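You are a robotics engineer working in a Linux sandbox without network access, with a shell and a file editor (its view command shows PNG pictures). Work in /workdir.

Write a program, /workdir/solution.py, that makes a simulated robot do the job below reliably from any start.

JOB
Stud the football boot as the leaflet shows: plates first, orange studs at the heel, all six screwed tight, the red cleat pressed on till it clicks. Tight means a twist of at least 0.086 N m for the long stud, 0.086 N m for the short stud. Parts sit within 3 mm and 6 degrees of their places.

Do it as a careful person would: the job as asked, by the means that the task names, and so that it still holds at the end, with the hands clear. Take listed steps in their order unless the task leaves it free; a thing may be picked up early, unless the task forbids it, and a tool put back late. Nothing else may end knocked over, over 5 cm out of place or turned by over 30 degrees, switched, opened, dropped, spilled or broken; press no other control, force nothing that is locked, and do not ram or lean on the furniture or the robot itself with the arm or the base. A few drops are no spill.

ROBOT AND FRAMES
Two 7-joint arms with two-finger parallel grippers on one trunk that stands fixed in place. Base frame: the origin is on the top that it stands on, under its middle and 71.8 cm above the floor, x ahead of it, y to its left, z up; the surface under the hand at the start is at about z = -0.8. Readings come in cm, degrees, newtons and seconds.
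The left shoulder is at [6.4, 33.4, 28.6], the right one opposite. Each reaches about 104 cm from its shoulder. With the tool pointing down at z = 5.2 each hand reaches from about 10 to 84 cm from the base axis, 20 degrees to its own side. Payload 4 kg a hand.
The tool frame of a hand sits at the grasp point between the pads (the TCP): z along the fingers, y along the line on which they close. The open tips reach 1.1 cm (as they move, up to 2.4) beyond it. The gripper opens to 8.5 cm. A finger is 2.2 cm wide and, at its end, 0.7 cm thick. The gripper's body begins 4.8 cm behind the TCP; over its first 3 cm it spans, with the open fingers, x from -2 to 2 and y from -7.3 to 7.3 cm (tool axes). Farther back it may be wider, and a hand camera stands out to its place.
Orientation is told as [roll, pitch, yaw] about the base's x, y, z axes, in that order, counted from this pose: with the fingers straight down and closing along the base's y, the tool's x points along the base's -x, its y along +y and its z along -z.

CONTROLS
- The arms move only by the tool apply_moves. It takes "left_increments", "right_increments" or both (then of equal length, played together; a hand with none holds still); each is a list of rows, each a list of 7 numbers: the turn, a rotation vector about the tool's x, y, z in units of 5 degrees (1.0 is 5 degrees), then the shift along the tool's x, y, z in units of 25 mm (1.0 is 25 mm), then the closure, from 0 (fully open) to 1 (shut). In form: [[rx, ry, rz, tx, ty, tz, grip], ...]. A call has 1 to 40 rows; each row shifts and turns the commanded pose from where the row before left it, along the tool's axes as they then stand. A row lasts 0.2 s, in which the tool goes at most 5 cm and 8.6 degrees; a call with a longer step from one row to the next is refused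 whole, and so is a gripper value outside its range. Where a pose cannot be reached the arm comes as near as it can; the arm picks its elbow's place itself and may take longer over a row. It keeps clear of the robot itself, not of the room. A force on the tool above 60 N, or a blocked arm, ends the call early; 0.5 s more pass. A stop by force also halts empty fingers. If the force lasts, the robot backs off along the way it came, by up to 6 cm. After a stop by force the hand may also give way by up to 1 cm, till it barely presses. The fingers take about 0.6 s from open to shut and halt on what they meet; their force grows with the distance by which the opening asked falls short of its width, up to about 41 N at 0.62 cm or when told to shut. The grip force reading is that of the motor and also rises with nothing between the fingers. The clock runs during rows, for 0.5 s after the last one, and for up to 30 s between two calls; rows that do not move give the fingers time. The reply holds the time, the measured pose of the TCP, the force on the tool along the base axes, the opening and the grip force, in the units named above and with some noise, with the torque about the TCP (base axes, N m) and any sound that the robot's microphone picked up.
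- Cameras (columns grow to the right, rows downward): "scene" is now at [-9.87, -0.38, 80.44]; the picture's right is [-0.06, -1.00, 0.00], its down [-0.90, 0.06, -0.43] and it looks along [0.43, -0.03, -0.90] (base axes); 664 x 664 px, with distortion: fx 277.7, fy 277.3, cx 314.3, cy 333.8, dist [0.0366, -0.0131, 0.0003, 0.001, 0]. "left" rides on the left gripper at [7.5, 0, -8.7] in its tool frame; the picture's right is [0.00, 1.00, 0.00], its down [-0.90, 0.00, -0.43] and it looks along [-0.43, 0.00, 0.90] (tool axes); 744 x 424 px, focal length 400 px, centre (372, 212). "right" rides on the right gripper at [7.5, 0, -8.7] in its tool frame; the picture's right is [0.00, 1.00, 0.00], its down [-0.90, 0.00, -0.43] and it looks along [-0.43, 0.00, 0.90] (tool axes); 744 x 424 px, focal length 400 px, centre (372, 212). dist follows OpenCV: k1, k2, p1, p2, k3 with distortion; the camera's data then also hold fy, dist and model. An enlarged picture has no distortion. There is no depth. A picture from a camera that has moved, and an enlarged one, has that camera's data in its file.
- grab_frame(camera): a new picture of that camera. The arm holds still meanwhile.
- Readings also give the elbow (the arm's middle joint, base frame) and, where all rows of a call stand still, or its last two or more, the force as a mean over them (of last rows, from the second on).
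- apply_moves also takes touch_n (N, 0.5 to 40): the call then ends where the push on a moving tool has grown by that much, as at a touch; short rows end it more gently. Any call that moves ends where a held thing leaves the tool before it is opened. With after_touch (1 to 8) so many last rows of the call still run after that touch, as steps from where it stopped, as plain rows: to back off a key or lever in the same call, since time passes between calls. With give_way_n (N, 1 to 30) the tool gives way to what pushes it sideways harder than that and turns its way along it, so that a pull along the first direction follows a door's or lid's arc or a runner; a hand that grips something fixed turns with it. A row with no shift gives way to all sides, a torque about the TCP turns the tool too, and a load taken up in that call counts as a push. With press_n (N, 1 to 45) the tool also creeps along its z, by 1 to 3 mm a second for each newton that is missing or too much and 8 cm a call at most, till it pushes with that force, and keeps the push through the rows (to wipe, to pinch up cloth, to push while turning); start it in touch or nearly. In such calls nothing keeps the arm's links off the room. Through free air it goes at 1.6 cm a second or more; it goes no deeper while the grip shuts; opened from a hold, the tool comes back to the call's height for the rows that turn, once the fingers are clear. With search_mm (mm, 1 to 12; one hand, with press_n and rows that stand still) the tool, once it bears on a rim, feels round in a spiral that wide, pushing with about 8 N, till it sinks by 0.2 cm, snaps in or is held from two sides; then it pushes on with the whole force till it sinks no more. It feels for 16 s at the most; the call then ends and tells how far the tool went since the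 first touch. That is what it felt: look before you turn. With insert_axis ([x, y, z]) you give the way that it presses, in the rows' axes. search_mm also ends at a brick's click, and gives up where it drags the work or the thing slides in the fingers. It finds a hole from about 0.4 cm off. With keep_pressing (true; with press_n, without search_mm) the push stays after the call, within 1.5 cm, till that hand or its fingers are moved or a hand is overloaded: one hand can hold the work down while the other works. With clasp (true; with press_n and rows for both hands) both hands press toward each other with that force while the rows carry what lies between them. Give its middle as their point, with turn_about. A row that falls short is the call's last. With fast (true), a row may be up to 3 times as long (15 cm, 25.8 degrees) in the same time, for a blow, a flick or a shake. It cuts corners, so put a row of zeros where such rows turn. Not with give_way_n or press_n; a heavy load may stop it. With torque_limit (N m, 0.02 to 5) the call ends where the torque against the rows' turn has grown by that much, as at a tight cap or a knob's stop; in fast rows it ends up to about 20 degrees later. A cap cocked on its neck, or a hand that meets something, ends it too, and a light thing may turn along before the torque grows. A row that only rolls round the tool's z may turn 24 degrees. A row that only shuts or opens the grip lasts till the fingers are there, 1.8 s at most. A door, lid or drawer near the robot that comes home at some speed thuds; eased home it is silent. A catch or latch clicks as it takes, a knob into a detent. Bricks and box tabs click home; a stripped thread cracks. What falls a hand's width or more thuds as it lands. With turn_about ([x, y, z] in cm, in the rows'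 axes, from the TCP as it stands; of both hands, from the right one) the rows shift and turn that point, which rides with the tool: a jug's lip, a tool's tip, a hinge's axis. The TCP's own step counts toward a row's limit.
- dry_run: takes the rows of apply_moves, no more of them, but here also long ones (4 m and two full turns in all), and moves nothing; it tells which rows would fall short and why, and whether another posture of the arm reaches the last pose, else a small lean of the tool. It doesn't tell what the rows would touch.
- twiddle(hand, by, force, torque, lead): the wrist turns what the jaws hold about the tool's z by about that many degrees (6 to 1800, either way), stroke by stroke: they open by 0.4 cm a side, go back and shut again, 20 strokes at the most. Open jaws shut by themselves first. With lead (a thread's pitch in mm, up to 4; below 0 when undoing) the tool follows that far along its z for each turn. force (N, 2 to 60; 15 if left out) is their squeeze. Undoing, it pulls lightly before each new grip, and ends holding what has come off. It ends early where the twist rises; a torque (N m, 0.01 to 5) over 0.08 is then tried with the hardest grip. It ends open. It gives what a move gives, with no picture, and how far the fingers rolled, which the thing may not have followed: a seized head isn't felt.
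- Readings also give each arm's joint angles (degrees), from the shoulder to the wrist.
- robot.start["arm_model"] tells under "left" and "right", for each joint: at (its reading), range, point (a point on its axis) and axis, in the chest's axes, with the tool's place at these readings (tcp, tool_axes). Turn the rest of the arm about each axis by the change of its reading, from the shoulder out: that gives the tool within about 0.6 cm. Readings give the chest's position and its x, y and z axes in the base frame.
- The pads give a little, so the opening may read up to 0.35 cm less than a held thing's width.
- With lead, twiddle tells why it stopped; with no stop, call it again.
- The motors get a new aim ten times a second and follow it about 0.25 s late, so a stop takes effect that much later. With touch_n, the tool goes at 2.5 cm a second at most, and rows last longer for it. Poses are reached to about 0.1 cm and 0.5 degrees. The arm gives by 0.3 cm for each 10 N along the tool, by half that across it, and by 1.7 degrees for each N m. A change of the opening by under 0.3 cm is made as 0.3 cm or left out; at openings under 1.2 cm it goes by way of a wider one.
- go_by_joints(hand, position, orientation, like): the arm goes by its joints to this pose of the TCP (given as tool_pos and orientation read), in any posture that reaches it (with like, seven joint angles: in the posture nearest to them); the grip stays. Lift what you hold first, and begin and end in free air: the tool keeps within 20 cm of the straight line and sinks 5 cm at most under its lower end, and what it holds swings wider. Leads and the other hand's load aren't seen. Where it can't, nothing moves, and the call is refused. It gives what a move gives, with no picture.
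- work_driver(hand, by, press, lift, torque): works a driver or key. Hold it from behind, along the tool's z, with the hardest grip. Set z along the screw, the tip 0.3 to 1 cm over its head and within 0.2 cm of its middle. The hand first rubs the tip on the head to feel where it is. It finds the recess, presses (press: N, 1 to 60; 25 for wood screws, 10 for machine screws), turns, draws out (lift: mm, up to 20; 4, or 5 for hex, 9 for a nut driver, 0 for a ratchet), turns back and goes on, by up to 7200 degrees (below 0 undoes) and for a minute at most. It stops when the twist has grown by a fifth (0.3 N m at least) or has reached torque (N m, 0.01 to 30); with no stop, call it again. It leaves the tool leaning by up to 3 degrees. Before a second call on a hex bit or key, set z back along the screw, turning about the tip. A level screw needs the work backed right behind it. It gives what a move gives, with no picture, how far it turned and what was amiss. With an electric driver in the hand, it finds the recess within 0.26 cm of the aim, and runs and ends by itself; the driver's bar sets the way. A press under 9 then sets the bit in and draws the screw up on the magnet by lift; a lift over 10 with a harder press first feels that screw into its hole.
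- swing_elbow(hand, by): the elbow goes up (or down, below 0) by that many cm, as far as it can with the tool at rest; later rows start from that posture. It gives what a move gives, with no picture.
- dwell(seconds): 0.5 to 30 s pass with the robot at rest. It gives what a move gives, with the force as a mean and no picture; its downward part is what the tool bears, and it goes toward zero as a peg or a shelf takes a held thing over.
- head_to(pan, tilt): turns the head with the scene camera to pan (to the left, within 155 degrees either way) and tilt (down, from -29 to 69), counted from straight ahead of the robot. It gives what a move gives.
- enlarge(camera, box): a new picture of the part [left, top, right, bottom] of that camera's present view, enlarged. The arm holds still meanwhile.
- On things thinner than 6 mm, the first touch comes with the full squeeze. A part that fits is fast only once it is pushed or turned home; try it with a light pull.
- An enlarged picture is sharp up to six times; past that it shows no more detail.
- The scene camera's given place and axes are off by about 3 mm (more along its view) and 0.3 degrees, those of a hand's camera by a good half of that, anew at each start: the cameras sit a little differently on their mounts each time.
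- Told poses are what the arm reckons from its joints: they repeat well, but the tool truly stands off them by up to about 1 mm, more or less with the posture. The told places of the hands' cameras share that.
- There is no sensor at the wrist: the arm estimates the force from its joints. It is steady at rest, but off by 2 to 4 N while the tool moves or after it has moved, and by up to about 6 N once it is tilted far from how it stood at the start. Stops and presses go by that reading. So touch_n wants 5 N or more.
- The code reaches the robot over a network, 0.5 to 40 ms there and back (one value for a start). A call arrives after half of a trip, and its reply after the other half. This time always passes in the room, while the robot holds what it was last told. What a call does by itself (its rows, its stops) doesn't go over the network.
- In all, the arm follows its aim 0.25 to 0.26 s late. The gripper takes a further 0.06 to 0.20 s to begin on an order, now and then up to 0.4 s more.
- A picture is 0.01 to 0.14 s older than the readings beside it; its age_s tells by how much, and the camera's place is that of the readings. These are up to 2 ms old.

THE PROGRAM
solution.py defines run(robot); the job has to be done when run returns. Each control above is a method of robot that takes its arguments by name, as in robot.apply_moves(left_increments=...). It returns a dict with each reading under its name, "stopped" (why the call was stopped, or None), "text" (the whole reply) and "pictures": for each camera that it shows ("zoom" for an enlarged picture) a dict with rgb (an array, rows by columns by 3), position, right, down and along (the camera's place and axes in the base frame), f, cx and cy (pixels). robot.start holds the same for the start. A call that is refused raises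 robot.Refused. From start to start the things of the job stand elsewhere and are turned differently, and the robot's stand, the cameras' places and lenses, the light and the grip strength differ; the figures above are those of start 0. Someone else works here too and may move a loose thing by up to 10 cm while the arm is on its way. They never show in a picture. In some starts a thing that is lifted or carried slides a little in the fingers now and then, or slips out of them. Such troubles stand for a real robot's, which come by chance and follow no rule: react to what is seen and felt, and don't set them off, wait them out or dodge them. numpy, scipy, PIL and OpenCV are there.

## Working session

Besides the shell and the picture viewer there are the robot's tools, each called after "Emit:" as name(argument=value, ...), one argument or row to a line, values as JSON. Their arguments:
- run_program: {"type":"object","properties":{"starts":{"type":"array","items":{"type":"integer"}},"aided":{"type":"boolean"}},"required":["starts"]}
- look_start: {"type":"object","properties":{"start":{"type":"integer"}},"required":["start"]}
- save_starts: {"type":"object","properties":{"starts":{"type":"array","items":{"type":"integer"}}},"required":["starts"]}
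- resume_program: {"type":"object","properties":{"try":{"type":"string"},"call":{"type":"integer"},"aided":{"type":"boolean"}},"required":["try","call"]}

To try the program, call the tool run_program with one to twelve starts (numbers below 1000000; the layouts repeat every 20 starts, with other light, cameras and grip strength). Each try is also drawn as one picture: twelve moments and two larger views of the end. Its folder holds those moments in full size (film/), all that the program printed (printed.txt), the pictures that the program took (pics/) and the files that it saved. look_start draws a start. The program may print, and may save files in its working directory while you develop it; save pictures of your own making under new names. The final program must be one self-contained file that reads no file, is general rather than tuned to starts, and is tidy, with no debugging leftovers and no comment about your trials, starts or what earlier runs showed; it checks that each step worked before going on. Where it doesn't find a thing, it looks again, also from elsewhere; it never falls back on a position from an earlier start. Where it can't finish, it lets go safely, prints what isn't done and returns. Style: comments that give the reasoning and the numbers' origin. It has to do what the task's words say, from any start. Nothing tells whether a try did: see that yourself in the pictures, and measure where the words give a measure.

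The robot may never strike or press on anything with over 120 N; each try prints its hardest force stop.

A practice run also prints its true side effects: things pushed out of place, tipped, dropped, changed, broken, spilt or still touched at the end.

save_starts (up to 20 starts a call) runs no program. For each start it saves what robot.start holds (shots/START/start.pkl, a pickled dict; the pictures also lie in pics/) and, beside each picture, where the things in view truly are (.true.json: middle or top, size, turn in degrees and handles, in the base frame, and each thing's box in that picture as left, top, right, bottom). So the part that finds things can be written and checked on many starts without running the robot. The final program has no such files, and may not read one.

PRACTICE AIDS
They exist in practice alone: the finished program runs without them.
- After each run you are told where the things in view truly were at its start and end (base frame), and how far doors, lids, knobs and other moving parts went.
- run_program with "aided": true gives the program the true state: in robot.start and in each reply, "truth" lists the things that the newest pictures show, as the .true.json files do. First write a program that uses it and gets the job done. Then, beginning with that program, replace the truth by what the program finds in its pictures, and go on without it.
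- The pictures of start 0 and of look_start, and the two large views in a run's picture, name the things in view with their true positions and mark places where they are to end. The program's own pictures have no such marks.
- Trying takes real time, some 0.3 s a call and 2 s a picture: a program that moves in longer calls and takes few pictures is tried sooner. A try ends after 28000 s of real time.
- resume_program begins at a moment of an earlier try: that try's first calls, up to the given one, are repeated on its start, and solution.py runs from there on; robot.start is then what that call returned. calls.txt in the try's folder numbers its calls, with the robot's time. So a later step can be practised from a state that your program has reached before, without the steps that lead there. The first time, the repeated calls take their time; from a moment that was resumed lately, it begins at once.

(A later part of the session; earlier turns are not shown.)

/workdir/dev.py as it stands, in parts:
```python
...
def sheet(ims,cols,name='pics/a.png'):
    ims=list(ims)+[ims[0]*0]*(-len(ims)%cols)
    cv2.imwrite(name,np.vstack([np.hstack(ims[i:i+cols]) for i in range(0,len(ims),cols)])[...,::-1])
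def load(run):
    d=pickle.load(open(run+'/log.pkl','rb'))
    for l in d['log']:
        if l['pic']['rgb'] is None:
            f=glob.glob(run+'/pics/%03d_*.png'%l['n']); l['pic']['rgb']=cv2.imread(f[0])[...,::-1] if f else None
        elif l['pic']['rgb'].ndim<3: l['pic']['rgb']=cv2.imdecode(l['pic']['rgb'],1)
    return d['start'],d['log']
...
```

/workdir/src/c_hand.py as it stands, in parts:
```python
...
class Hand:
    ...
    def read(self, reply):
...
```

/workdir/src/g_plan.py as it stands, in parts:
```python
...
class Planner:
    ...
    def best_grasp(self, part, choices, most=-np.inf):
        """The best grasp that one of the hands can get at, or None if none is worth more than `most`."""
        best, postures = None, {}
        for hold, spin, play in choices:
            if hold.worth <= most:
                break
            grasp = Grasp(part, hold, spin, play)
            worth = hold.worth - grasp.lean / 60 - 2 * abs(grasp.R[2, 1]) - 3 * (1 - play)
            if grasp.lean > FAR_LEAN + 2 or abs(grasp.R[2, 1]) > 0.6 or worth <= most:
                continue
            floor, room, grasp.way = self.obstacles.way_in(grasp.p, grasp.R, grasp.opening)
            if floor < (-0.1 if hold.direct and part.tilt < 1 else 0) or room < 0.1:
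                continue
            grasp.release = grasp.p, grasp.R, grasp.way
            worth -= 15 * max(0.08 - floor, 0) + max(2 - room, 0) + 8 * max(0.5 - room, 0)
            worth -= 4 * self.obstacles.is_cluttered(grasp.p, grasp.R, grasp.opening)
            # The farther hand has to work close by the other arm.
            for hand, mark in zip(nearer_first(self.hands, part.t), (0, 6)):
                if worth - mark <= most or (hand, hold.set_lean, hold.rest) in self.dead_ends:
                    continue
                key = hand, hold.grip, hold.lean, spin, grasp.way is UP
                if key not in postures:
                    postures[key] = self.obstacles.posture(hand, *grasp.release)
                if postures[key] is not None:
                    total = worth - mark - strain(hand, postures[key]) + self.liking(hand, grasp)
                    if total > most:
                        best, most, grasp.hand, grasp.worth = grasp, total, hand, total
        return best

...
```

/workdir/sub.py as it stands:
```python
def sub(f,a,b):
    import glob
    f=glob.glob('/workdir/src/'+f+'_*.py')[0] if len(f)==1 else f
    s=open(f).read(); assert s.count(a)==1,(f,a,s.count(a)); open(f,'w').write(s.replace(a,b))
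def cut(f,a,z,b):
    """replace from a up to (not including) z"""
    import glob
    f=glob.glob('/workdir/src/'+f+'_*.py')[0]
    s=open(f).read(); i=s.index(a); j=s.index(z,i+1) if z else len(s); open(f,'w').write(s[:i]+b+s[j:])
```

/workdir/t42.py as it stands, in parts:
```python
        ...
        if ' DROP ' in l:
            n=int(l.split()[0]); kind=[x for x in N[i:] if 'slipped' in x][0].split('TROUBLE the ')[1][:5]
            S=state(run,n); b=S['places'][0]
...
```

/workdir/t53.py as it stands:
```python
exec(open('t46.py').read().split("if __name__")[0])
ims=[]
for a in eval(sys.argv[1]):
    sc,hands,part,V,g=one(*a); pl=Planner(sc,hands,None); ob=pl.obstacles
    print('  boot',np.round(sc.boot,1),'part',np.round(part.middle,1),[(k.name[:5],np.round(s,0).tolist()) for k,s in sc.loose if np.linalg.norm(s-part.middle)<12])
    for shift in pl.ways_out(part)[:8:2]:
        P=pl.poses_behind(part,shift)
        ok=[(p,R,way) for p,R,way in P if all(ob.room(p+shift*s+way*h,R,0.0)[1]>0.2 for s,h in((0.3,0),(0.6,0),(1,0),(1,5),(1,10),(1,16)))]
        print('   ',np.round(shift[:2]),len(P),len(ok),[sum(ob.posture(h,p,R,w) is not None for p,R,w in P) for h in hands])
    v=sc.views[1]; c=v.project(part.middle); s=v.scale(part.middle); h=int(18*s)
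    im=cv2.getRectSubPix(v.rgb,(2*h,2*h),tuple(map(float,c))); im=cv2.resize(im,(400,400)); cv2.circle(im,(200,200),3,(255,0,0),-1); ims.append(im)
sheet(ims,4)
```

Emit:
run_program(
  starts=[118,201,203,205,206,209,211,219],
  aided=true,
)

```text
start 118: the program ran to its end; ended at 1028 s after 485 calls; force stops 0; side effects: none; picture: runs/033_start118/film.png
truly, at the start (base frame, cm): football boot middle [26.3, 7.1, 7.3], turned -90.0 degrees; black stud plate middle [29.4, 25.6, 1.8], turned -92.0 degrees; blue stud plate middle [34.7, 33.4, 1.8], turned -92.0 degrees; green stud plate middle [24.7, 33.7, 1.8], turned -92.0 degrees; long stud middle [23.7, -27.5, 1.0], turned 2.0 degrees; long stud middle [34.2, -12.6, 1.0], turned -92.0 degrees; short stud middle [21.9, -21.7, 0.8], turned 174.0 degrees; short stud middle [37.3, -27.8, 0.8], turned -21.0 degrees; short stud middle [22.2, -12.2, 0.8], turned -92.0 degrees; short stud middle [27.9, -14.0, 0.8], turned 153.0 degrees; centre cleat middle [38.8, -19.2, 0.5], turned 169.0 degrees; football boot leaflet middle [50.8, -18.6, 12.5], turned -92.0 degrees; boot stud board middle [28.0, -18.4, -0.4], turned -92.0 degrees; sticker middle [36.6, 8.8, -0.8], turned -82.0 degrees; stud plate board middle [29.6, 29.6, 0.2], turned -92.0 degrees
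truly, at the end (base frame, cm): football boot middle [26.3, 7.1, 7.3], turned -90.0 degrees; black stud plate middle [26.2, 15.8, 14.8], turned 90.0 degrees; blue stud plate middle [26.5, 3.9, 14.8], turned -90.0 degrees; green stud plate middle [19.7, 20.1, -0.2], turned 93.0 degrees; long stud middle [23.7, -27.5, 1.0], turned 2.0 degrees; long stud middle [34.2, -12.6, 1.0], turned -92.0 degrees; short stud middle [21.9, -21.7, 0.8], turned 174.0 degrees; short stud middle [37.3, -27.8, 0.8], turned -21.0 degrees; short stud middle [22.2, -12.2, 0.8], turned -92.0 degrees; short stud middle [27.9, -14.0, 0.8], turned 153.0 degrees; centre cleat middle [38.8, -19.2, 0.5], turned 169.0 degrees; lamp head middle [69.4, 47.2, 33.6], turned to 0.1 degrees (shut 0.0, open 30.0); lamp switch middle [74.6, 49.2, 40.9], turned to 60.0 degrees (shut 0.0, open 60.0)
truly, parts that move: lamp head turns from 0 (shut) to 30 (open) degrees: 0.1 at the start, 0.1 to 0.1 on the way, 0.1 at the end; lamp switch turns from 0 (shut) to 60 (open) degrees: 60 at the start, 60 to 60 on the way, 60 at the end; left desk drawer slides from 0 (shut) to 260 (open) mm: 0 at the start, 0 to 0 on the way, 0 at the end; right desk drawer slides from 0 (shut) to 260 (open) mm: 0 at the start, 0 to 0 on the way, 0 at the end
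T: green  slipped  ;T:  cannot get at green ;T:  cannot get at green ;T:  cannot get at green ;T:  cannot get at green ;T: blue  slipped  ;T: black  slipped  ;T:  cannot get at green ;T:  cannot get at green ;T:  cannot get at green ;T:  cannot get at green ;T:  cannot get at green ;Not done: the green plate (the fingers cannot get at the green plate).
clock 1027.9 real 1277 cpu 166

start 201: the program ran to its end; ended at 2206 s after 1050 calls; force stops 0; side effects: none; picture: runs/033_start201/film.png
truly, at the start (base frame, cm): football boot middle [23.5, 3.2, 8.0], turned -85.0 degrees; black stud plate middle [26.3, 21.7, 2.5], turned -88.0 degrees; blue stud plate middle [31.1, 29.9, 2.5], turned -88.0 degrees; green stud plate middle [21.1, 29.5, 2.5], turned -88.0 degrees; long stud middle [27.6, -34.8, 0.9], turned -16.0 degrees; long stud middle [34.1, -14.6, 1.7], turned -85.0 degrees; short stud middle [23.0, -18.9, 1.5], turned -18.0 degrees; short stud middle [38.5, -31.6, 0.7], turned 170.0 degrees; short stud middle [25.4, -13.6, 1.5], turned 153.0 degrees; short stud middle [28.6, -21.1, 1.5], turned -85.0 degrees; centre cleat middle [33.5, -23.3, 1.5], turned -170.0 degrees; football boot leaflet middle [51.6, -24.3, 13.2], turned -87.0 degrees; sticker middle [34.0, 7.0, -0.1], turned -76.0 degrees; boot stud board middle [28.6, -21.1, 0.3], turned -85.0 degrees; right insole middle [58.7, 20.3, 0.5], turned 11.0 degrees; left insole middle [58.1, 21.1, 0.1], turned 13.0 degrees
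truly, at the end (base frame, cm): football boot middle [23.5, 3.1, 8.0], turned -85.0 degrees; black stud plate middle [23.1, -27.4, 1.3], turned -30.0 degrees; blue stud plate middle [23.7, 0.0, 15.5], turned -86.0 degrees; green stud plate middle [24.2, -5.7, 15.5], turned -86.0 degrees; long stud middle [27.6, -34.8, 0.9], turned -16.0 degrees; long stud middle [34.1, -14.6, 1.7], turned -85.0 degrees; short stud middle [23.0, -18.9, 1.5], turned -18.0 degrees; short stud middle [38.5, -31.6, 0.7], turned 170.0 degrees; short stud middle [25.4, -13.6, 1.5], turned 153.0 degrees; short stud middle [28.6, -21.1, 1.5], turned -85.0 degrees; centre cleat middle [33.5, -23.3, 1.5], turned -170.0 degrees; lamp head middle [62.1, 48.9, 34.3], turned to 0.1 degrees (shut 0.0, open 30.0); lamp switch middle [67.0, 51.5, 41.6], turned to 60.0 degrees (shut 0.0, open 60.0)
truly, parts that move: lamp head turns from 0 (shut) to 30 (open) degrees: 0.1 at the start, 0.1 to 0.1 on the way, 0.1 at the end; lamp switch turns from 0 (shut) to 60 (open) degrees: 60 at the start, 60 to 60 on the way, 60 at the end; right desk drawer slides from 0 (shut) to 260 (open) mm: 0 at the start, 0 to 0 on the way, 0 at the end; left desk drawer slides from 0 (shut) to 260 (open) mm: 0 at the start, 0 to 0 on the way, 0 at the end
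T: right hand did not get to [20.9 29.6 33. ];T: green  slipped  ;T:  cannot get at green ;T:  cannot get at green ;T: blue  slipped  ;T:  met something beside blue ;T:  met something beside blue ;T: no loose black  ;T: no loose black  ;T: no loose black  ;T: no loose black  ;T: no loose black  ;T: no loose black  ;T: no loose black  ;T: no loose black  ;T: no loose black  ;T: no loose black  ;Not done: the black plate (no loose black plate is to be seen).
clock 2206.5 real 2552 cpu 414

start 203: the program ran to its end; ended at 879 s after 426 calls; force stops 0; side effects: none; picture: runs/033_start203/film.png
truly, at the start (base frame, cm): football boot middle [20.4, 4.6, 7.6], turned -92.0 degrees; black stud plate middle [23.4, 22.9, 2.1], turned -88.0 degrees; blue stud plate middle [28.2, 31.0, 2.1], turned -88.0 degrees; green stud plate middle [18.2, 30.7, 2.1], turned -88.0 degrees; long stud middle [21.6, -30.5, 1.3], turned 52.0 degrees; long stud middle [30.6, -14.9, 1.3], turned -88.0 degrees; short stud middle [23.2, -25.3, 1.1], turned 136.0 degrees; short stud middle [30.3, -30.2, 1.1], turned -159.0 degrees; short stud middle [21.5, -14.7, 1.1], turned -14.0 degrees; short stud middle [26.1, -20.2, 1.1], turned -146.0 degrees; centre cleat middle [33.8, -20.5, 1.1], turned -77.0 degrees; football boot leaflet middle [47.4, -18.1, 12.8], turned -90.0 degrees; right insole middle [57.0, 18.6, 0.1], turned 8.0 degrees; left insole middle [56.5, 19.5, -0.3], turned 10.0 degrees; insole ball middle [66.0, 20.1, 0.1], turned to -0.0 degrees (shut -50.0, open 65.0); insole ball middle [65.5, 20.9, -0.3], turned to -0.0 degrees (shut -50.0, open 65.0)
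truly, at the end (base frame, cm): football boot middle [20.4, 4.6, 7.6], turned -92.0 degrees; black stud plate middle [22.2, 17.2, 0.1], turned -86.0 degrees; blue stud plate middle [20.2, 1.4, 15.1], turned -92.0 degrees; green stud plate middle [20.1, -4.2, 15.1], turned 88.0 degrees; long stud middle [21.6, -30.5, 1.3], turned 52.0 degrees; long stud middle [30.6, -14.9, 1.3], turned -88.0 degrees; short stud middle [23.2, -25.3, 1.1], turned 136.0 degrees; short stud middle [30.3, -30.2, 1.1], turned -159.0 degrees; short stud middle [21.5, -14.7, 1.1], turned -14.0 degrees; short stud middle [26.1, -20.2, 1.1], turned -146.0 degrees; centre cleat middle [33.8, -20.5, 1.1], turned -77.0 degrees; lamp head middle [61.9, 47.0, 33.9], turned to 0.1 degrees (shut 0.0, open 30.0); lamp switch middle [67.0, 49.3, 41.2], turned to 60.0 degrees (shut 0.0, open 60.0)
truly, parts that move: insole ball turns from -50 (shut) to 65 (open) degrees: -0 at the start, -0 to -0 on the way, -0 at the end; insole ball turns from -50 (shut) to 65 (open) degrees: -0 at the start, -0 to -0 on the way, -0 at the end; lamp head turns from 0 (shut) to 30 (open) degrees: 0.1 at the start, 0.1 to 0.1 on the way, 0.1 at the end; lamp switch turns from 0 (shut) to 60 (open) degrees: 60 at the start, 60 to 60 on the way, 60 at the end; left desk drawer slides from 0 (shut) to 260 (open) mm: 0 at the start, 0 to 0 on the way, 0 at the end; right desk drawer slides from 0 (shut) to 260 (open) mm: 0 at the start, 0 to 0 on the way, 0 at the end
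T: green  slipped  ;T: blue  slipped  ;T: black  slipped  ;T:  cannot get at black ;T:  cannot get at black ;T:  cannot get at black ;T:  cannot get at black ;T:  cannot get at black ;T:  cannot get at black ;T:  cannot get at black ;T:  cannot get at black ;T:  cannot get at black ;Not done: the black plate (the fingers cannot get at the black plate).
clock 879.4 real 1086 cpu 160

start 205: the program ran to its end; ended at 862 s after 425 calls; force stops 0; side effects: none; picture: runs/033_start205/film.png
truly, at the start (base frame, cm): football boot middle [24.2, -0.2, 8.0], turned -100.0 degrees; black stud plate middle [28.3, 18.5, 2.5], turned -94.0 degrees; blue stud plate middle [33.9, 26.1, 2.5], turned -94.0 degrees; green stud plate middle [24.0, 26.9, 2.5], turned -94.0 degrees; long stud middle [22.8, -32.4, 1.7], turned 171.0 degrees; long stud middle [37.3, -24.0, 0.8], turned -93.0 degrees; short stud middle [17.3, -28.5, 1.5], turned -79.0 degrees; short stud middle [32.3, -33.4, 1.5], turned 119.0 degrees; short stud middle [19.5, -18.9, 1.5], turned -94.0 degrees; short stud middle [26.3, -30.7, 1.5], turned 93.0 degrees; centre cleat middle [34.8, -28.3, 1.5], turned -36.0 degrees; football boot leaflet middle [47.8, -26.6, 13.2], turned -94.0 degrees; boot stud board middle [25.1, -25.4, 0.3], turned -94.0 degrees
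truly, at the end (base frame, cm): football boot middle [24.2, -0.2, 8.0], turned -100.0 degrees; black stud plate middle [25.7, 8.5, 15.5], turned -97.0 degrees; blue stud plate middle [23.7, -3.3, 15.5], turned -100.0 degrees; green stud plate middle [22.8, -8.9, 15.5], turned -99.0 degrees; long stud middle [22.8, -32.4, 1.7], turned 171.0 degrees; long stud middle [37.3, -24.0, 0.8], turned -93.0 degrees; short stud middle [17.3, -28.5, 1.5], turned -79.0 degrees; short stud middle [32.3, -33.4, 1.5], turned 119.0 degrees; short stud middle [19.5, -18.9, 1.5], turned -94.0 degrees; short stud middle [26.3, -30.7, 1.5], turned 93.0 degrees; centre cleat middle [34.8, -28.3, 1.5], turned -36.0 degrees; lamp head middle [69.2, 38.4, 34.3], turned to 0.1 degrees (shut 0.0, open 30.0)
truly, parts that move: lamp head turns from 0 (shut) to 30 (open) degrees: 0.1 at the start, 0.1 to 0.1 on the way, 0.1 at the end; right desk drawer slides from 0 (shut) to 260 (open) mm: 0 at the start, 0 to 0 on the way, 0 at the end; lamp switch turns from 0 (shut) to 60 (open) degrees: 60 at the start, 60 to 60 on the way, 60 at the end; left desk drawer slides from 0 (shut) to 260 (open) mm: 0 at the start, 0 to 0 on the way, 0 at the end; insole ball turns from -50 (shut) to 65 (open) degrees: -0 at the start, -0 to -0 on the way, -0 at the end
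T: green  slipped  ;T:  cannot get at green ;T: blue  slipped  ;T: black  slipped  ;clock 862.2 real 1072 cpu 107

start 206: the program ran to its end; ended at 2111 s after 963 calls; force stops 0; side effects: none; picture: runs/033_start206/film.png
truly, at the start (base frame, cm): football boot middle [26.5, 1.2, 8.0], turned -85.0 degrees; black stud plate middle [27.0, 20.0, 2.5], turned -79.0 degrees; blue stud plate middle [30.4, 28.7, 2.5], turned -79.0 degrees; green stud plate middle [20.6, 26.9, 2.5], turned -79.0 degrees; long stud middle [31.1, -38.5, 0.9], turned 141.0 degrees; long stud middle [43.1, -18.0, 0.7], turned 85.0 degrees; short stud middle [25.5, -23.2, 1.5], turned -83.0 degrees; short stud middle [37.0, -26.0, 1.5], turned 43.0 degrees; short stud middle [29.4, -18.8, 1.5], turned -7.0 degrees; short stud middle [32.1, -24.6, 1.5], turned 77.0 degrees; centre cleat middle [37.4, -21.8, 1.5], turned -83.0 degrees; football boot leaflet middle [54.5, -20.0, 13.2], turned -82.0 degrees; right insole middle [60.3, 19.8, 0.5], turned 13.0 degrees; left insole middle [59.7, 20.6, 0.1], turned 15.0 degrees; boot stud board middle [31.5, -22.5, 0.3], turned -83.0 degrees; insole ball middle [69.1, 22.0, 0.5], turned to -0.0 degrees (shut -50.0, open 65.0)
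truly, at the end (base frame, cm): football boot middle [26.5, 1.2, 8.0], turned -85.0 degrees; black stud plate middle [27.6, 16.6, 1.4], turned 26.0 degrees; blue stud plate middle [26.7, -2.0, 15.5], turned -85.0 degrees; green stud plate middle [27.3, -7.6, 15.5], turned -85.0 degrees; long stud middle [31.1, -38.5, 0.9], turned 141.0 degrees; long stud middle [43.1, -18.0, 0.7], turned 85.0 degrees; short stud middle [25.5, -23.2, 1.5], turned -83.0 degrees; short stud middle [37.0, -26.3, 1.5], turned 38.0 degrees; short stud middle [29.4, -18.8, 1.5], turned -7.0 degrees; short stud middle [32.1, -24.6, 1.5], turned 77.0 degrees; centre cleat middle [37.9, -24.5, 1.5], turned -91.0 degrees; lamp head middle [62.8, 48.5, 34.3], turned to 0.1 degrees (shut 0.0, open 30.0); lamp switch middle [67.6, 51.2, 41.6], turned to 60.0 degrees (shut 0.0, open 60.0)
truly, parts that move: insole ball turns from -50 (shut) to 65 (open) degrees: -0 at the start, -0 to -0 on the way, -0 at the end; lamp head turns from 0 (shut) to 30 (open) degrees: 0.1 at the start, 0.1 to 0.1 on the way, 0.1 at the end; lamp switch turns from 0 (shut) to 60 (open) degrees: 60 at the start, 60 to 60 on the way, 60 at the end; right desk drawer slides from 0 (shut) to 260 (open) mm: 0 at the start, 0 to 0 on the way, 0 at the end; left desk drawer slides from 0 (shut) to 260 (open) mm: 0 at the start, 0 to 0 on the way, 0 at the end
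T: green  slipped  ;T: blue  slipped  ;T:  cannot get at blue ;T:  cannot get at blue ;T: black  slipped  ;T: no loose black  ;T: no loose black  ;T: right hand cannot reach [27.1 17.7 33. ];T:  cannot get at black ;T: no loose black  ;T: no loose black  ;T: no loose black  ;T: no loose black  ;T: no loose black  ;Not done: the black plate (no loose black plate is to be seen).
clock 2110.8 real 2595 cpu 394

start 209: the program ran to its end; ended at 1412 s after 682 calls; force stops 0; side effects: none; picture: runs/033_start209/film.png
truly, at the start (base frame, cm): football boot middle [30.5, -0.7, 7.1], turned -90.0 degrees; black stud plate middle [34.0, 18.5, 1.6], turned -93.0 degrees; blue stud plate middle [39.4, 26.2, 1.6], turned -93.0 degrees; green stud plate middle [29.4, 26.7, 1.6], turned -93.0 degrees; long stud middle [25.2, -31.1, 0.9], turned -93.0 degrees; long stud middle [39.7, -20.3, 0.9], turned 25.0 degrees; short stud middle [25.5, -25.1, 0.6], turned -93.0 degrees; short stud middle [35.8, -33.2, 0.6], turned 56.0 degrees; short stud middle [25.1, -16.9, 0.6], turned -130.0 degrees; short stud middle [31.5, -25.5, 0.6], turned -93.0 degrees; centre cleat middle [40.8, -30.1, 0.7], turned 65.0 degrees; football boot leaflet middle [54.0, -30.4, 12.3], turned -95.0 degrees; right insole middle [67.1, 11.3, -0.3], turned 3.0 degrees; left insole middle [66.6, 12.2, -0.7], turned 5.0 degrees; yellow toothbrush middle [56.7, 23.9, -0.2], turned -3.0 degrees; insole ball middle [76.1, 12.0, -0.3], turned to -0.0 degrees (shut -50.0, open 65.0)
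truly, at the end (base frame, cm): football boot middle [30.5, -0.7, 7.1], turned -90.0 degrees; black stud plate middle [12.0, -1.9, -0.4], turned 151.0 degrees; blue stud plate middle [30.4, -4.0, 14.6], turned -90.0 degrees; green stud plate middle [36.5, 3.0, 1.4], turned -82.0 degrees; long stud middle [25.2, -31.1, 0.9], turned -93.0 degrees; long stud middle [39.7, -20.3, 0.9], turned 25.0 degrees; short stud middle [25.5, -25.1, 0.6], turned -93.0 degrees; short stud middle [35.8, -33.2, 0.6], turned 56.0 degrees; short stud middle [25.1, -16.9, 0.6], turned -130.0 degrees; short stud middle [31.5, -25.5, 0.6], turned -93.0 degrees; centre cleat middle [40.8, -30.1, 0.7], turned 65.0 degrees
truly, parts that move: insole ball turns from -50 (shut) to 65 (open) degrees: -0 at the start, -0 to -0 on the way, -0 at the end; lamp head turns from 0 (shut) to 30 (open) degrees: 0.1 at the start, 0.1 to 0.1 on the way, 0.1 at the end; right desk drawer slides from 0 (shut) to 260 (open) mm: 0 at the start, 0 to 0 on the way, 0 at the end; left desk drawer slides from 0 (shut) to 260 (open) mm: 0 at the start, 0 to 0 on the way, 0 at the end; lamp switch turns from 0 (shut) to 60 (open) degrees: 60 at the start, 60 to 60 on the way, 60 at the end
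T: green  slipped  ;T: no loose green  ;T: no loose green  ;T: no loose green  ;T: no loose green  ;T: blue  slipped  ;T:  met something beside blue ;T: black  slipped  ;T:  cannot get at black ;T:  cannot get at black ;T:  cannot get at black ;T:  cannot get at black ;T: no loose green  ;T: no loose green  ;T: no loose green  ;T: no loose green  ;T: no loose green  ;T:  cannot get at black ;T:  cannot get at black ;T:  cannot get at black ;T:  cannot get at black ;T:  cannot get at black ;Not done: the green plate (no loose green plate is to be seen).
Not done: the black plate (the fingers cannot get at the black plate).
clock 1411.9 real 1662 cpu 275

start 211: the program ran to its end; ended at 1862 s after 859 calls; force stops 0; side effects: none; picture: runs/033_start211/film.png
truly, at the start (base frame, cm): football boot middle [26.0, 7.2, 7.1], turned -97.0 degrees; black stud plate middle [29.4, 26.5, 1.6], turned -91.0 degrees; blue stud plate middle [34.6, 34.4, 1.6], turned -91.0 degrees; green stud plate middle [24.6, 34.6, 1.6], turned -91.0 degrees; long stud middle [19.4, -30.8, -0.2], turned -74.0 degrees; long stud middle [39.9, -10.5, -0.2], turned -88.0 degrees; short stud middle [22.2, -17.3, 0.6], turned -91.0 degrees; short stud middle [36.5, -22.6, 0.6], turned -48.0 degrees; short stud middle [21.4, -13.8, 0.6], turned 16.0 degrees; short stud middle [28.4, -20.6, 0.6], turned 168.0 degrees; centre cleat middle [33.2, -16.3, 0.6], turned 87.0 degrees; football boot leaflet middle [51.3, -17.2, 12.3], turned -93.0 degrees; sticker middle [36.6, 9.8, -1.0], turned -82.0 degrees; boot stud board middle [28.2, -17.5, -0.6], turned -91.0 degrees; stud plate board middle [29.5, 30.5, 0.0], turned -91.0 degrees
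truly, at the end (base frame, cm): football boot middle [26.0, 7.2, 7.1], turned -97.0 degrees; black stud plate middle [26.9, 18.2, 0.3], turned -97.0 degrees; blue stud plate middle [25.5, 4.0, 14.6], turned -97.0 degrees; green stud plate middle [24.9, -1.6, 14.6], turned -97.0 degrees; long stud middle [19.4, -30.8, -0.2], turned -74.0 degrees; long stud middle [39.9, -10.5, -0.2], turned -88.0 degrees; short stud middle [22.2, -17.3, 0.6], turned -91.0 degrees; short stud middle [36.5, -22.6, 0.6], turned -48.0 degrees; short stud middle [21.4, -13.8, 0.6], turned 16.0 degrees; short stud middle [28.4, -20.6, 0.6], turned 168.0 degrees; centre cleat middle [33.2, -16.3, 0.6], turned 87.0 degrees; lamp head middle [69.2, 48.4, 33.4], turned to 0.1 degrees (shut 0.0, open 30.0); lamp switch middle [74.3, 50.4, 40.7], turned to 60.0 degrees (shut 0.0, open 60.0)
truly, parts that move: lamp head turns from 0 (shut) to 30 (open) degrees: 0.1 at the start, 0.1 to 0.1 on the way, 0.1 at the end; lamp switch turns from 0 (shut) to 60 (open) degrees: 60 at the start, 60 to 60 on the way, 60 at the end; left desk drawer slides from 0 (shut) to 260 (open) mm: 0 at the start, 0 to 0 on the way, 0 at the end; right desk drawer slides from 0 (shut) to 260 (open) mm: 0 at the start, 0 to 0 on the way, 0 at the end
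T: green  slipped  ;T: blue  slipped  ;T: black  slipped  ;T: no loose black  ;T: no loose black  ;T: no loose black  ;T: no loose black  ;T: no loose black  ;T: no loose black  ;T:  missed black ;T: no loose black  ;T: no loose black  ;Not done: the black plate (no loose black plate is to be seen).
clock 1862.5 real 2066 cpu 321

start 219: the program ran to its end; ended at 1043 s after 510 calls; force stops 0; side effects: none; picture: runs/033_start219/film.png
truly, at the start (base frame, cm): football boot middle [25.3, 6.0, 7.8], turned -88.0 degrees; black stud plate middle [29.1, 25.1, 2.3], turned -94.0 degrees; blue stud plate middle [34.6, 32.8, 2.3], turned -94.0 degrees; green stud plate middle [24.6, 33.4, 2.3], turned -94.0 degrees; long stud middle [21.2, -28.6, 0.6], turned 16.0 degrees; long stud middle [39.8, -10.5, 0.6], turned 99.0 degrees; short stud middle [22.8, -23.5, 1.3], turned 121.0 degrees; short stud middle [36.8, -30.0, 0.5], turned 66.0 degrees; short stud middle [26.6, -12.0, 1.3], turned -9.0 degrees; short stud middle [31.4, -22.1, 1.3], turned 51.0 degrees; centre cleat middle [41.0, -16.0, 0.7], turned -96.0 degrees; football boot leaflet middle [51.5, -17.4, 13.0], turned -90.0 degrees; boot stud board middle [28.7, -18.0, 0.2], turned -90.0 degrees; sticker middle [36.4, 9.5, -0.2], turned -80.0 degrees; right insole middle [62.1, 20.7, 0.4], turned 6.0 degrees; left insole middle [61.7, 21.7, 0.0], turned 8.0 degrees
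truly, at the end (base frame, cm): football boot middle [25.4, 5.9, 7.8], turned -89.0 degrees; black stud plate middle [25.1, 14.6, 15.3], turned -89.0 degrees; blue stud plate middle [25.5, 2.7, 15.3], turned -89.0 degrees; green stud plate middle [25.5, -2.8, 15.3], turned 91.0 degrees; long stud middle [21.2, -28.6, 0.6], turned 16.0 degrees; long stud middle [39.8, -10.5, 0.6], turned 99.0 degrees; short stud middle [22.8, -23.5, 1.3], turned 121.0 degrees; short stud middle [36.8, -30.0, 0.5], turned 66.0 degrees; short stud middle [26.6, -12.0, 1.3], turned -9.0 degrees; short stud middle [31.4, -22.1, 1.3], turned 51.0 degrees; centre cleat middle [41.0, -16.0, 0.7], turned -96.0 degrees; lamp head middle [68.0, 49.0, 34.1], turned to 0.1 degrees (shut 0.0, open 30.0); lamp switch middle [73.0, 51.1, 41.4], turned to 60.0 degrees (shut 0.0, open 60.0)
truly, parts that move: lamp head turns from 0 (shut) to 30 (open) degrees: 0.1 at the start, 0.1 to 0.1 on the way, 0.1 at the end; lamp switch turns from 0 (shut) to 60 (open) degrees: 60 at the start, 60 to 60 on the way, 60 at the end; right desk drawer slides from 0 (shut) to 260 (open) mm: 0 at the start, 0 to 0 on the way, 0 at the end; left desk drawer slides from 0 (shut) to 260 (open) mm: 0 at the start, 0 to 0 on the way, 0 at the end; insole ball turns from -50 (shut) to 65 (open) degrees: -0 at the start, -0 to -0 on the way, -0 at the end
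T: green  slipped  ;T:  met something beside green ;T: blue  slipped  ;T: black  slipped  ;T:  cannot get at black ;T:  cannot get at black ;clock 1043.4 real 1244 cpu 128
```

```bash
cd /workdir; for r in runs/0{0,1,2}*; do [ -f $r/notes.txt ] && ! grep -q DROP $r/notes.txt && echo $r $(grep -c " SITE " $r/notes.txt) $(grep "TROUBLE.*slipped" $r/notes.txt | sed 's/TROUBLE the//; s/slipped.*//' | tr '\n' ';'); done | awk '$2>0' | sed 's/runs.//' | tr '\n' '|'
```

```text
015_start0 2|015_start3 5|016_start0 4|016_start2 4|016_start3 4|017_start0 10|017_start3 10|019_start0 8 74 155s green plate ;|019_start1 10|019_start11 11|019_start14 10|019_start18 12|019_start19 11|019_start3 13 682 1258s short stud ;|019_start5 11|027_start3 3|028_start0 10 293 514s long stud ;|028_start102 10|028_start104 10|028_start105 11 277 479s long stud ;|028_start106 10|028_start108 11|028_start111 10|028_start112 10|028_start119 12|029_start119 1|
```

```bash
cd /workdir && for k in 118 201 203 205 206 209 211 219; do echo == $k; grep -E " push|DROP" runs/033_start$k/notes.txt | cut -c1-130; done; grep -E "(green|black|blue) plate \[|TROUBLE|grasp|set down" runs/033_start201/notes.txt | head -32 | cut -c1-150
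```

```text
== 118
79 181s DROP 2 12 [28.53 25.04 20.93]
161 360s DROP 4 11 [34.79 18.79 20.86]
352 764s DROP 0 5 [36.26 14.4 20.88]
434 901s push left [30.74 19.45 2.25] [-0.32 -0.56 -0.77] [0.18 0.32 1. ] [-6.89 1.22 0. ]
442 934s pushed [-6.9 1.19 0.21]
== 201
97 204s DROP 4 12 [29.05 15.72 21.03]
135 274s push left [27.13 16.71 3.01] [-0.32 -0.56 -0.77] [0. 0. 1.] [ 6.89 -1.22 0. ]
141 307s pushed [ 6.92 -1.23 -0.13]
215 447s DROP 2 11 [32.53 21.52 21.66]
== 203
83 179s DROP 4 12 [26.44 16.88 20.65]
170 349s DROP 2 11 [29.89 22.03 21.3 ]
249 491s DROP 0 4 [23.8 19.64 20.93]
== 205
86 185s DROP 4 12 [26.79 12.09 21.63]
247 522s DROP 1 11 [34.51 20.33 21.64]
325 665s DROP 0 4 [27.97 15.24 21.65]
== 206
84 183s DROP 4 11 [28.63 10.49 21.64]
220 468s DROP 3 11 [33.18 17.41 21.53]
253 536s push left [28.59 15.77 3.01] [-0.17 -0.3 -0.94] [0. 0. 1.] [7. 0. 0.]
259 567s pushed [ 6.97 -0.01 -0.19]
395 840s DROP 0 4 [27.72 16.85 21.27]
== 209
84 184s DROP 3 12 [34.75 15.5 20.72]
279 574s DROP 1 10 [39.88 19.74 20.76]
380 767s DROP 0 10 [13.59 -1.71 20.72]
== 211
79 179s DROP 2 13 [29.72 27.53 20.34]
166 339s DROP 1 10 [32.7 27.89 20.14]
251 496s DROP 0 4 [28.71 22.04 20.52]
== 219
82 183s DROP 5 12 [29.8 14.22 21.61]
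255 525s DROP 3 11 [34.99 20.63 21.36]
332 667s DROP 0 5 [29.02 22.48 21.13]
423 859s push left [27.67 19.09 2.85] [-0.32 -0.56 -0.77] [0.18 0.32 1. ] [ 6.89 -1.22 0. ]
429 891s pushed [ 3.98 -0.62 -0.05]
62 134s green plate [20.93 29.62 2.47] 0.0 0.88 0.89
62 134s grasp right [20.93 29.62 4.8 ] [-0. -0. -1.] [-0.04 1. -0. ] 13.54 1.8 {'lean': 0, 'rest': 0, 'set_lean': 0, 'direct': True, 't': ([0. , 0. , 
70 154s TROUBLE the right hand did not get to [20.9 29.6 33. ]
83 176s green plate [20.94 29.63 2.48] 0.0 0.85 0.89
83 176s grasp left [21.74 29.66 4.6 ] [-0.5 -0.02 -0.87] [ 0.87 0.03 -0.5 ] 10.63 3.6 {'lean': -30, 'rest': 0, 'set_lean': 0, 'direct': True, 't': ([-
99 208s TROUBLE the green plate slipped out of the fingers
100 209s set down [ 4.76 -35.01 19.39] 0.0
119 240s green plate [28.32 15.69 0.44] 0.0 0.79 0.92
123 252s black plate [26.24 21.84 2.49] 0.0 0.85 0.87
123 252s TROUBLE the fingers cannot get at the green plate
135 274s green plate [28.32 15.7 0.44] 0.0 0.83 0.92
142 308s TROUBLE the fingers cannot get at the green plate
152 330s green plate [34.88 15.41 0.38] 0.0 0.71 0.93
152 330s grasp left [34.88 15.41 2.8 ] [-0. 0. -1.] [ 0.05 -1. -0. ] 19.81 1.8 {'lean': 0, 'rest': 0, 'set_lean': 0, 'direct': True, 't': ([0. , 0. , 
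201 420s blue plate [30.92 30.04 2.3 ] 0.0 0.73 0.93
201 420s grasp left [30.92 30.04 4.8 ] [-0. -0. -1.] [ 0.04 -1. -0. ] 17.56 1.8 {'lean': 0, 'rest': 0, 'set_lean': 0, 'direct': True, 't': ([0. , 0. ,
218 452s TROUBLE the blue plate slipped out of the fingers
219 453s set down [ -7.13 -29.96 19.98] 0.0
231 474s blue plate [32.56 22.11 1.16] 0.0 0.75 0.9
231 474s grasp left [32.56 22.11 3.6 ] [-0. -0. -1.] [ 0.04 -1. -0. ] 19.07 1.8 {'lean': 0, 'rest': 0, 'set_lean': 0, 'direct': True, 't': ([0. , 0. ,
243 497s TROUBLE the fingers met something beside the blue plate
253 517s blue plate [32.44 22.15 1.15] 0.0 0.79 0.91
253 517s grasp left [32.81 22.16 3.43] [-0.34 -0.01 -0.94] [ 0.94 0.04 -0.34] 16.25 3.6 {'lean': -20, 'rest': 0, 'set_lean': 0, 'direct': True, 't': (
265 540s TROUBLE the fingers met something beside the blue plate
280 567s blue plate [32.4 22.12 1.06] 0.0 0.81 0.91
280 567s grasp left [32.42 21.75 3.73] [-0.02 0.34 -0.94] [ 0.04 -0.94 -0.34] 12.68 1.8 {'lean': -20, 'rest': 0, 'set_lean': 0, 'direct': True, 't': (
332 659s black plate [35.52 40.04 -0. ] 94.11 0.28 0.28
340 689s black plate [19.5 -4.23 0.42] 166.68 0.26 0.97
357 727s black plate [ 38.89 -14.91 0.73] 111.44 0.45 0.26
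370 753s black plate [34.76 25.95 1.04] 179.04 0.92 0.78
370 753s grasp left [35.08 26.17 3.44] [-0.14 -0.1 -0.98] [ 0.85 0.49 -0.18] -5.26 3.6 {'lean': 170, 'rest': (180.0), 'set_lean': (-10.0), 'direct': F
390 806s set down [0.02 0.04 0.31] 2.6
```

```bash
cd /workdir && sed -n '63,72p' runs/033_start201/trace.txt | cut -c1-420; for r in 019_start1 030_start201 031_start201 032_start201 033_start203 019_start3; do echo $r; grep -m2 -E "grasp|TROUBLE" runs/$r/notes.txt | cut -c1-140; done
```

```text
63 139.7 apply l 7  [31.51,33.44,47.95] [0.1,-0.2,-160.3] F [0.4,-0.2,-1.5] T -0.13 g 8.49 0.0 q [8,-7,8,81,1,106,-20] lamp  [62.1,48.9,34.3] yNone tNone 
64 142.4 apply l 11  [35.64,62.73,47.93] [0.1,0.0,-135.1] F [0.2,-1.2,-0.1] T 0.11 g 8.49 0.2 q [-26,18,31,55,-10,109,8] lamp  [62.1,48.9,34.3] yNone tNone 
65 144.1 apply r 2  [35.6,-62.71,47.96] [-0.1,-0.2,134.8] F [-1.7,-0.5,0.2] T -0.01 g 1.84 0.1 q [-34,17,19,55,-6,109,5] long  [27.6,-34.8,0.9] y-16.0 t0 
66 151.5 apply r 34  [22.48,29.17,33.24] [0.2,0.0,-89.5] F [-0.8,-0.7,0.5] T 0.04 g 1.84 0.1 q [75,60,-8,3,8,117,15] green [21.1,29.5,2.5] y-88.0 t0 ['right hand out of reach,approached as far as the arm can: row 33 (row 33: the arm would meet the other arm; short by 1.3 cm and 1.0 degrees)']
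67 152.2 apply r 3  [22.52,29.16,33.28] [0.2,0.1,-89.5] F [-0.8,-0.9,0.3] T 0.04 g 1.84 0.0 q [75,60,-8,3,8,117,15] green [21.1,29.5,2.5] y-88.0 t0 ['right hand out of reach,approached as far as the arm can: row 1 (row 1: joint 4,6 at its end (1 is at the shoulder); short by 2.4 cm and 0.0 degrees)']
68 152.9 apply r 2  [22.52,29.16,33.27] [0.2,0.1,-89.5] F [-0.8,-0.8,0.3] T 0.04 g 1.84 0.0 q [75,60,-8,3,8,117,15] green [21.1,29.5,2.5] y-88.0 t0 ['right hand out of reach,approached as far as the arm can: row 1 (row 1: the arm would meet the other arm; short by 1.7 cm and 2.0 degrees)']
69 153.6 apply r 3  [22.52,29.16,33.27] [0.2,0.1,-89.5] F [-0.7,-1.0,0.4] T 0.04 g 1.84 0.1 q [75,60,-8,3,8,117,15] green [21.1,29.5,2.5] y-88.0 t0 ['right hand out of reach,approached as far as the arm can: row 1 (row 1: joint 4,6 at its end (1 is at the shoulder); short by 2.4 cm and 0.0 degrees)']
70 154.3 apply r 2  [22.52,29.16,33.27] [0.2,0.1,-89.5] F [-0.7,-0.9,0.5] T 0.04 g 1.84 0.0 q [75,60,-8,3,8,117,15] green [21.1,29.5,2.5] y-88.0 t0 ['right hand out of reach,approached as far as the arm can: row 1 (row 1: the arm would meet the other arm; short by 1.7 cm and 2.0 degrees)']
71 155.4 apply r 6  [22.5,29.07,33.74] [0.2,0.3,-89.5] F [-0.8,-0.1,0.4] T -0.01 g 1.84 0.1 q [75,60,-8,1,8,118,15] green [21.1,29.5,2.5] y-88.0 t0 ['right hand out of reach,approached as far as the arm can: row 1 (row 1: joint 4,6 at its end (1 is at the shoulder); short by 2.5 cm and 0.0 degrees)']
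72 162.8 apply r 34  [35.33,-62.84,33.51] [-0.1,0.1,135.0] F [-0.8,-0.6,0.0] T 0.11 g 1.84 0.0 q [-28,15,24,85,-6,82,7] long  [27.6,-34.8,0.9] y-16.0 t0 
019_start1
59 128s grasp left [21.76 29.57 4.18] [-0.5 -0.02 -0.87] [ 0.87 0.03 -0.5 ] 14.76 3.6 {'lean': -30, 'direct': True, 't': ([-0. , -0.79, 2.65
96 191s grasp left [31.13 29.88 4.05] [-0.17 -0.01 -0.98] [ 0.98 0.03 -0.17] 17.6 3.6 {'lean': -10, 'direct': True, 't': ([-0. , -0.18, 2.65
030_start201
62 129s grasp left [21.78 29.66 4.56] [-0.5 -0.02 -0.87] [ 0.87 0.03 -0.5 ] 14.63 3.6 {'lean': -30, 'rest': 0, 'set_lean': 0, 'direct': True
78 156s TROUBLE the green plate slipped out of the fingers
031_start201
63 132s grasp right [20.94 29.46 4.85] [-0.01 0.17 -0.98] [-0.03 0.98 0.17] 12.55 1.8 {'lean': 10, 'rest': 0, 'set_lean': 0, 'direct': True,
81 173s TROUBLE the green plate slipped out of the fingers
032_start201
61 131s grasp right [20.98 29.47 4.9 ] [-0.01 0.17 -0.98] [-0.03 0.98 0.17] 12.55 1.8 {'lean': 10, 'rest': 0, 'set_lean': 0, 'direct': True,
79 174s TROUBLE the green plate slipped out of the fingers
033_start203
69 151s grasp left [19.13 30.66 4.24] [-0.5 -0.01 -0.87] [ 0.87 0.02 -0.5 ] 9.68 3.6 {'lean': -30, 'rest': 0, 'set_lean': 0, 'direct': True,
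85 185s TROUBLE the green plate slipped out of the fingers
019_start3
61 130s grasp left [18.94 30.63 4.06] [-0.5 -0.02 -0.87] [ 0.87 0.03 -0.5 ] 13.68 3.6 {'lean': -30, 'direct': True, 't': ([-0. , -0.79, 2.65
100 192s grasp left [28.33 30.92 4.08] [-0.17 -0.01 -0.98] [ 0.98 0.03 -0.17] 16.49 3.6 {'lean': -10, 'direct': True, 't': ([-0. , -0.18, 2.
```

```bash
cd /workdir && for k in 201 206 211; do echo == $k; grep -E "black plate \[" runs/033_start$k/notes.txt | awk '{$2="";$3="";$4="";print}' | sed 's/\.[0-9]* / /;s/\.[0-9]* / /' | head -24 | tr '\n' ';' | tr -s ' '; echo; done; echo; grep -E "green plate \[" runs/033_start209/notes.txt | head -5;  grep -E "green plate \[" runs/033_start118/notes.txt | tail -3; grep -E "black plate \[" runs/033_start203/notes.txt | tail -2;  grep -E "black plate \[" runs/033_start209/notes.txt | tail -1
```

```text
== 201
123 [26 21 2.49] 0.0 0.85 0.87;332 [35 40 -0. ] 94.11 0.28 0.28;340 [19 -4 0.42] 166.68 0.26 0.97;357 [ 38 -14 0.73] 111.44 0.45 0.26;370 [34 25 1.04] 179.04 0.92 0.78;405 [ 22 -29 -0.43] 18.91 0.14 0.49;420 [ 26 -7 -10.03] 134.09 0.02 0.34;432 [15 38 -1.21] 95.36 0.23 0.71;445 [ 21 -52 -5.24] 31.5 0.02 0.63;454 [29 47 8.83] 89.46 0.19 0.57;463 [34 40 1.69] 99.96 0.19 0.25;469 [ 22 -29 -0.42] 18.58 0.14 0.48;478 [32 5 -0.14] 98.68 0.31 0.19;492 [ 2 -36 -6.74] 91.51 0.1 0.73;501 [17 40 2.91] 84.42 0.19 0.69;514 [ 24 -53 -0.19] 155.05 0.17 0.84;523 [31 46 4.1 ] 138.39 0.22 0.68;532 [34 40 1.41] 101.16 0.21 0.36;538 [ 22 -29 -0.82] 18.99 0.14 0.44;553 [ 34 -20 -18.65] 155.06 0.33 0.43;566 [17 39 3.29] 82.79 0.14 0.67;579 [ 24 -53 -0.15] 155.06 0.17 0.73;588 [31 44 7.97] 0.0 0.24 0.5;597 [36 39 -3.19] 91.71 0.18 0.34;
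== 206
240 [27 19 2.38] 0.0 0.81 0.86;381 [26 19 2.35] 0.0 0.85 0.86;418 [22 -6 1.97] 159.89 0.22 0.97;433 [ 43 -20 -3.09] 90.77 0.37 0.93;440 [ 36 -32 -0.56] 167.51 0.23 0.96;449 [30 15 0.27] 20.07 0.21 0.48;462 [ 24 -55 -0.39] 156.37 0.17 0.96;471 [30 41 4.32] 96.57 0.23 0.52;480 [19 42 8.9 ] 90.38 0.2 0.64;487 [22 -6 1.77] 15.41 0.13 0.99;502 [ 45 -18 0.9 ] 95.68 0.25 0.9;509 [ 30 -33 -0.44] 167.19 0.15 0.97;518 [27 16 4.58] 164.5 0.14 0.45;531 [ 23 -55 -0.16] 156.37 0.17 0.97;540 [31 41 6.55] 94.55 0.17 0.43;549 [19 42 9.52] 88.03 0.18 0.64;556 [22 -6 1.92] 162.64 0.24 0.97;571 [ 43 -18 1.32] 91.17 0.18 0.77;578 [ 32 -33 -0.52] 166.65 0.16 0.97;587 [27 16 1.46] 154.18 0.56 0.82;605 [20 6 -0.81] 77.44 0.51 0.83;619 [21 6 -0.19] 167.15 0.14 0.97;625 [38 38 -3.91] 87.78 0.16 0.21;643 [ 32 -10 -3.06] 23.86 0.11 0.34;
== 211
237 [29 23 0.35] 0.0 0.84 0.86;266 [18 42 -4.44] 39.75 0.23 0.92;274 [19 2 -0.46] 79.89 0.46 0.82;287 [29 -3 -2.78] 122.4 0.07 0.52;299 [33 19 -0.21] 106.0 0.65 0.09;308 [19 3 -1.93] 86.53 0.25 0.79;317 [ 38 -14 -2.48] 97.2 0.31 0.05;331 [47 43 -5.28] 46.55 0.22 0.67;340 [20 2 -0.88] 79.9 0.42 0.82;353 [27 -5 -1.5] 25.72 0.1 0.46;365 [33 19 -0.98] 106.91 0.55 0.12;374 [19 4 -0.46] 93.16 0.47 0.77;383 [ 38 -14 -2.42] 97.27 0.31 0.05;406 [20 3 -0.31] 79.79 0.47 0.8;413 [36 8 -3.22] 83.75 0.22 0.29;431 [33 19 -0.96] 105.74 0.64 0.09;440 [20 8 4.82] 87.23 0.38 0.86;449 [ 35 -48 -0.81] 165.5 0.18 0.4;463 [45 45 2.05] 45.93 0.19 0.28;472 [19 2 -0.45] 79.81 0.49 0.8;485 [29 -3 -2.55] 123.28 0.08 0.55;498 [33 19 -1.69] 105.89 0.59 0.06;511 [ 42 -13 4.2 ] 91.05 0.19 0.28;525 [22 44 1.49] 85.24 0.2 0.79;

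70 154s green plate [29.41 26.77 1.61] 0.0 0.87 0.87
101 213s green plate [41.36 56.24 1.69] 22.95 0.24 0.89
110 234s green plate [36.63 3.5 0.73] 155.89 0.19 0.66
142 295s green plate [41.33 56.37 1.98] 14.72 0.2 0.91
151 318s green plate [36.59 3.55 0.61] 148.22 0.19 0.65
465 978s green plate [19.78 20.05 -0.25] 179.59 0.88 0.93
474 997s green plate [19.73 20.02 -0.34] 179.65 0.93 0.93
483 1017s green plate [19.7 20.03 -0.31] 179.6 0.93 0.93
412 844s black plate [22.36 17.03 0.16] 0.0 0.85 0.94
424 868s black plate [22.37 17.04 0.14] 0.0 0.83 0.94
679 1395s black plate [11.98 -1.81 -0.4 ] 0.0 0.93 0.92
```

```bash
cd /workdir && python - <<'E'
from sub import *
sub('g','(0, 6)):','(0, 10)):')
E
cat pv.py; python - <<'E'
exec(open('dev.py').read())
ims=[]
for k,ns in((201,(405,)),(206,(449,518)),(211,(299,)),(209,(110,))):
    st,L=load('runs/033_start%d'%k)
    for n in ns:
        for l in [l for l in L if l['n']<=n and l['tag'].startswith('measure')][-2:]:
            ims.append(cv2.resize(l['pic']['rgb'],(372,212),interpolation=cv2.INTER_AREA))
sheet(ims,4)
E
python t53.py "[(118,483,'033'),(203,424,'033'),(209,679,'033')]" > o1.txt; cat o1.txt; mv pics/a.png pics/b.png
```

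```text
# pv.py run cols scale n1 n2 ... : montage of logged pictures
import sys,pickle,cv2,numpy as np
d=pickle.load(open('runs/'+sys.argv[1]+'/log.pkl','rb'))['log']; cols=int(sys.argv[2]); sc=float(sys.argv[3])
ims=[]
for n in sys.argv[4:]:
    l=[l for l in d if l['n']==int(n)][0]; i=cv2.imdecode(l['pic']['rgb'],1)[...,::-1]
    i=cv2.resize(i,None,fx=sc,fy=sc,interpolation=cv2.INTER_AREA).copy(); cv2.putText(i,n+' '+l['tag'],(3,12),0,0.4,(0,255,255),1); ims.append(i)
H=max(i.shape[0] for i in ims);W=max(i.shape[1] for i in ims); m=np.zeros(((len(ims)+cols-1)//cols*H,cols*W,3),np.uint8)
for k,i in enumerate(ims): m[k//cols*H:k//cols*H+i.shape[0],k%cols*W:k%cols*W+i.shape[1]]=i
cv2.imwrite('pics/a.png',m); print(m.shape)
118 483 green [-11.8  -6.5   0.6] t179/180 err0.1 sh0.92 bot-0.1 d2.8 [] None 5s
  boot [ 26.3   8.3  14.1 270.5] part [19.7 20.  -0.3] []
    [-7.  0.] 8 0 [0, 2]
    [-7.  1.] 3 0 [0, 0]
    [-6. -4.] 0 0 [0, 0]
    [-5. -4.] 0 0 [0, 0]
203 424 black [-11.4   1.4   0.6] t0/0 err0.2 sh0.83 bot-0.0 d2.4 [] None 4s
  boot [ 20.5   5.7  14.5 267.6] part [22.4 17.   0.1] []
    [7. 0.] 7 2 [0, 1]
    [ 7. -1.] 6 1 [0, 1]
    [0. 7.] 0 0 [0, 0]
    [1. 7.] 0 0 [0, 0]
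209 679 black [  2.5 -18.5   0.5] t0/0 err0.1 sh0.92 bot0.1 d4.0 [] None 3s
  boot [ 30.5   0.6  13.9 269.6] part [12.  -1.8 -0.4] []
    [4. 5.] 4 1 [1, 1]
    [4. 6.] 8 2 [2, 3]
    [5. 4.] 4 1 [1, 1]
    [6. 3.] 1 0 [0, 0]
```

```bash
cd /workdir && python - <<'E'
exec(open('dev.py').read())
ims=[]
for k,ns in((201,(405,)),(206,(449,518)),(211,(299,)),(209,(110,))):
    st,L=load('runs/033_start%d'%k)
    for n in ns:
        for l in [l for l in L if l['n']<=n and l['tag'].startswith('measure')][-2:]:
            ims.append(cv2.resize(l['pic']['rgb'],(372,212),interpolation=cv2.INTER_AREA))
sheet(ims,4)
E
```

```text
(no output)
```

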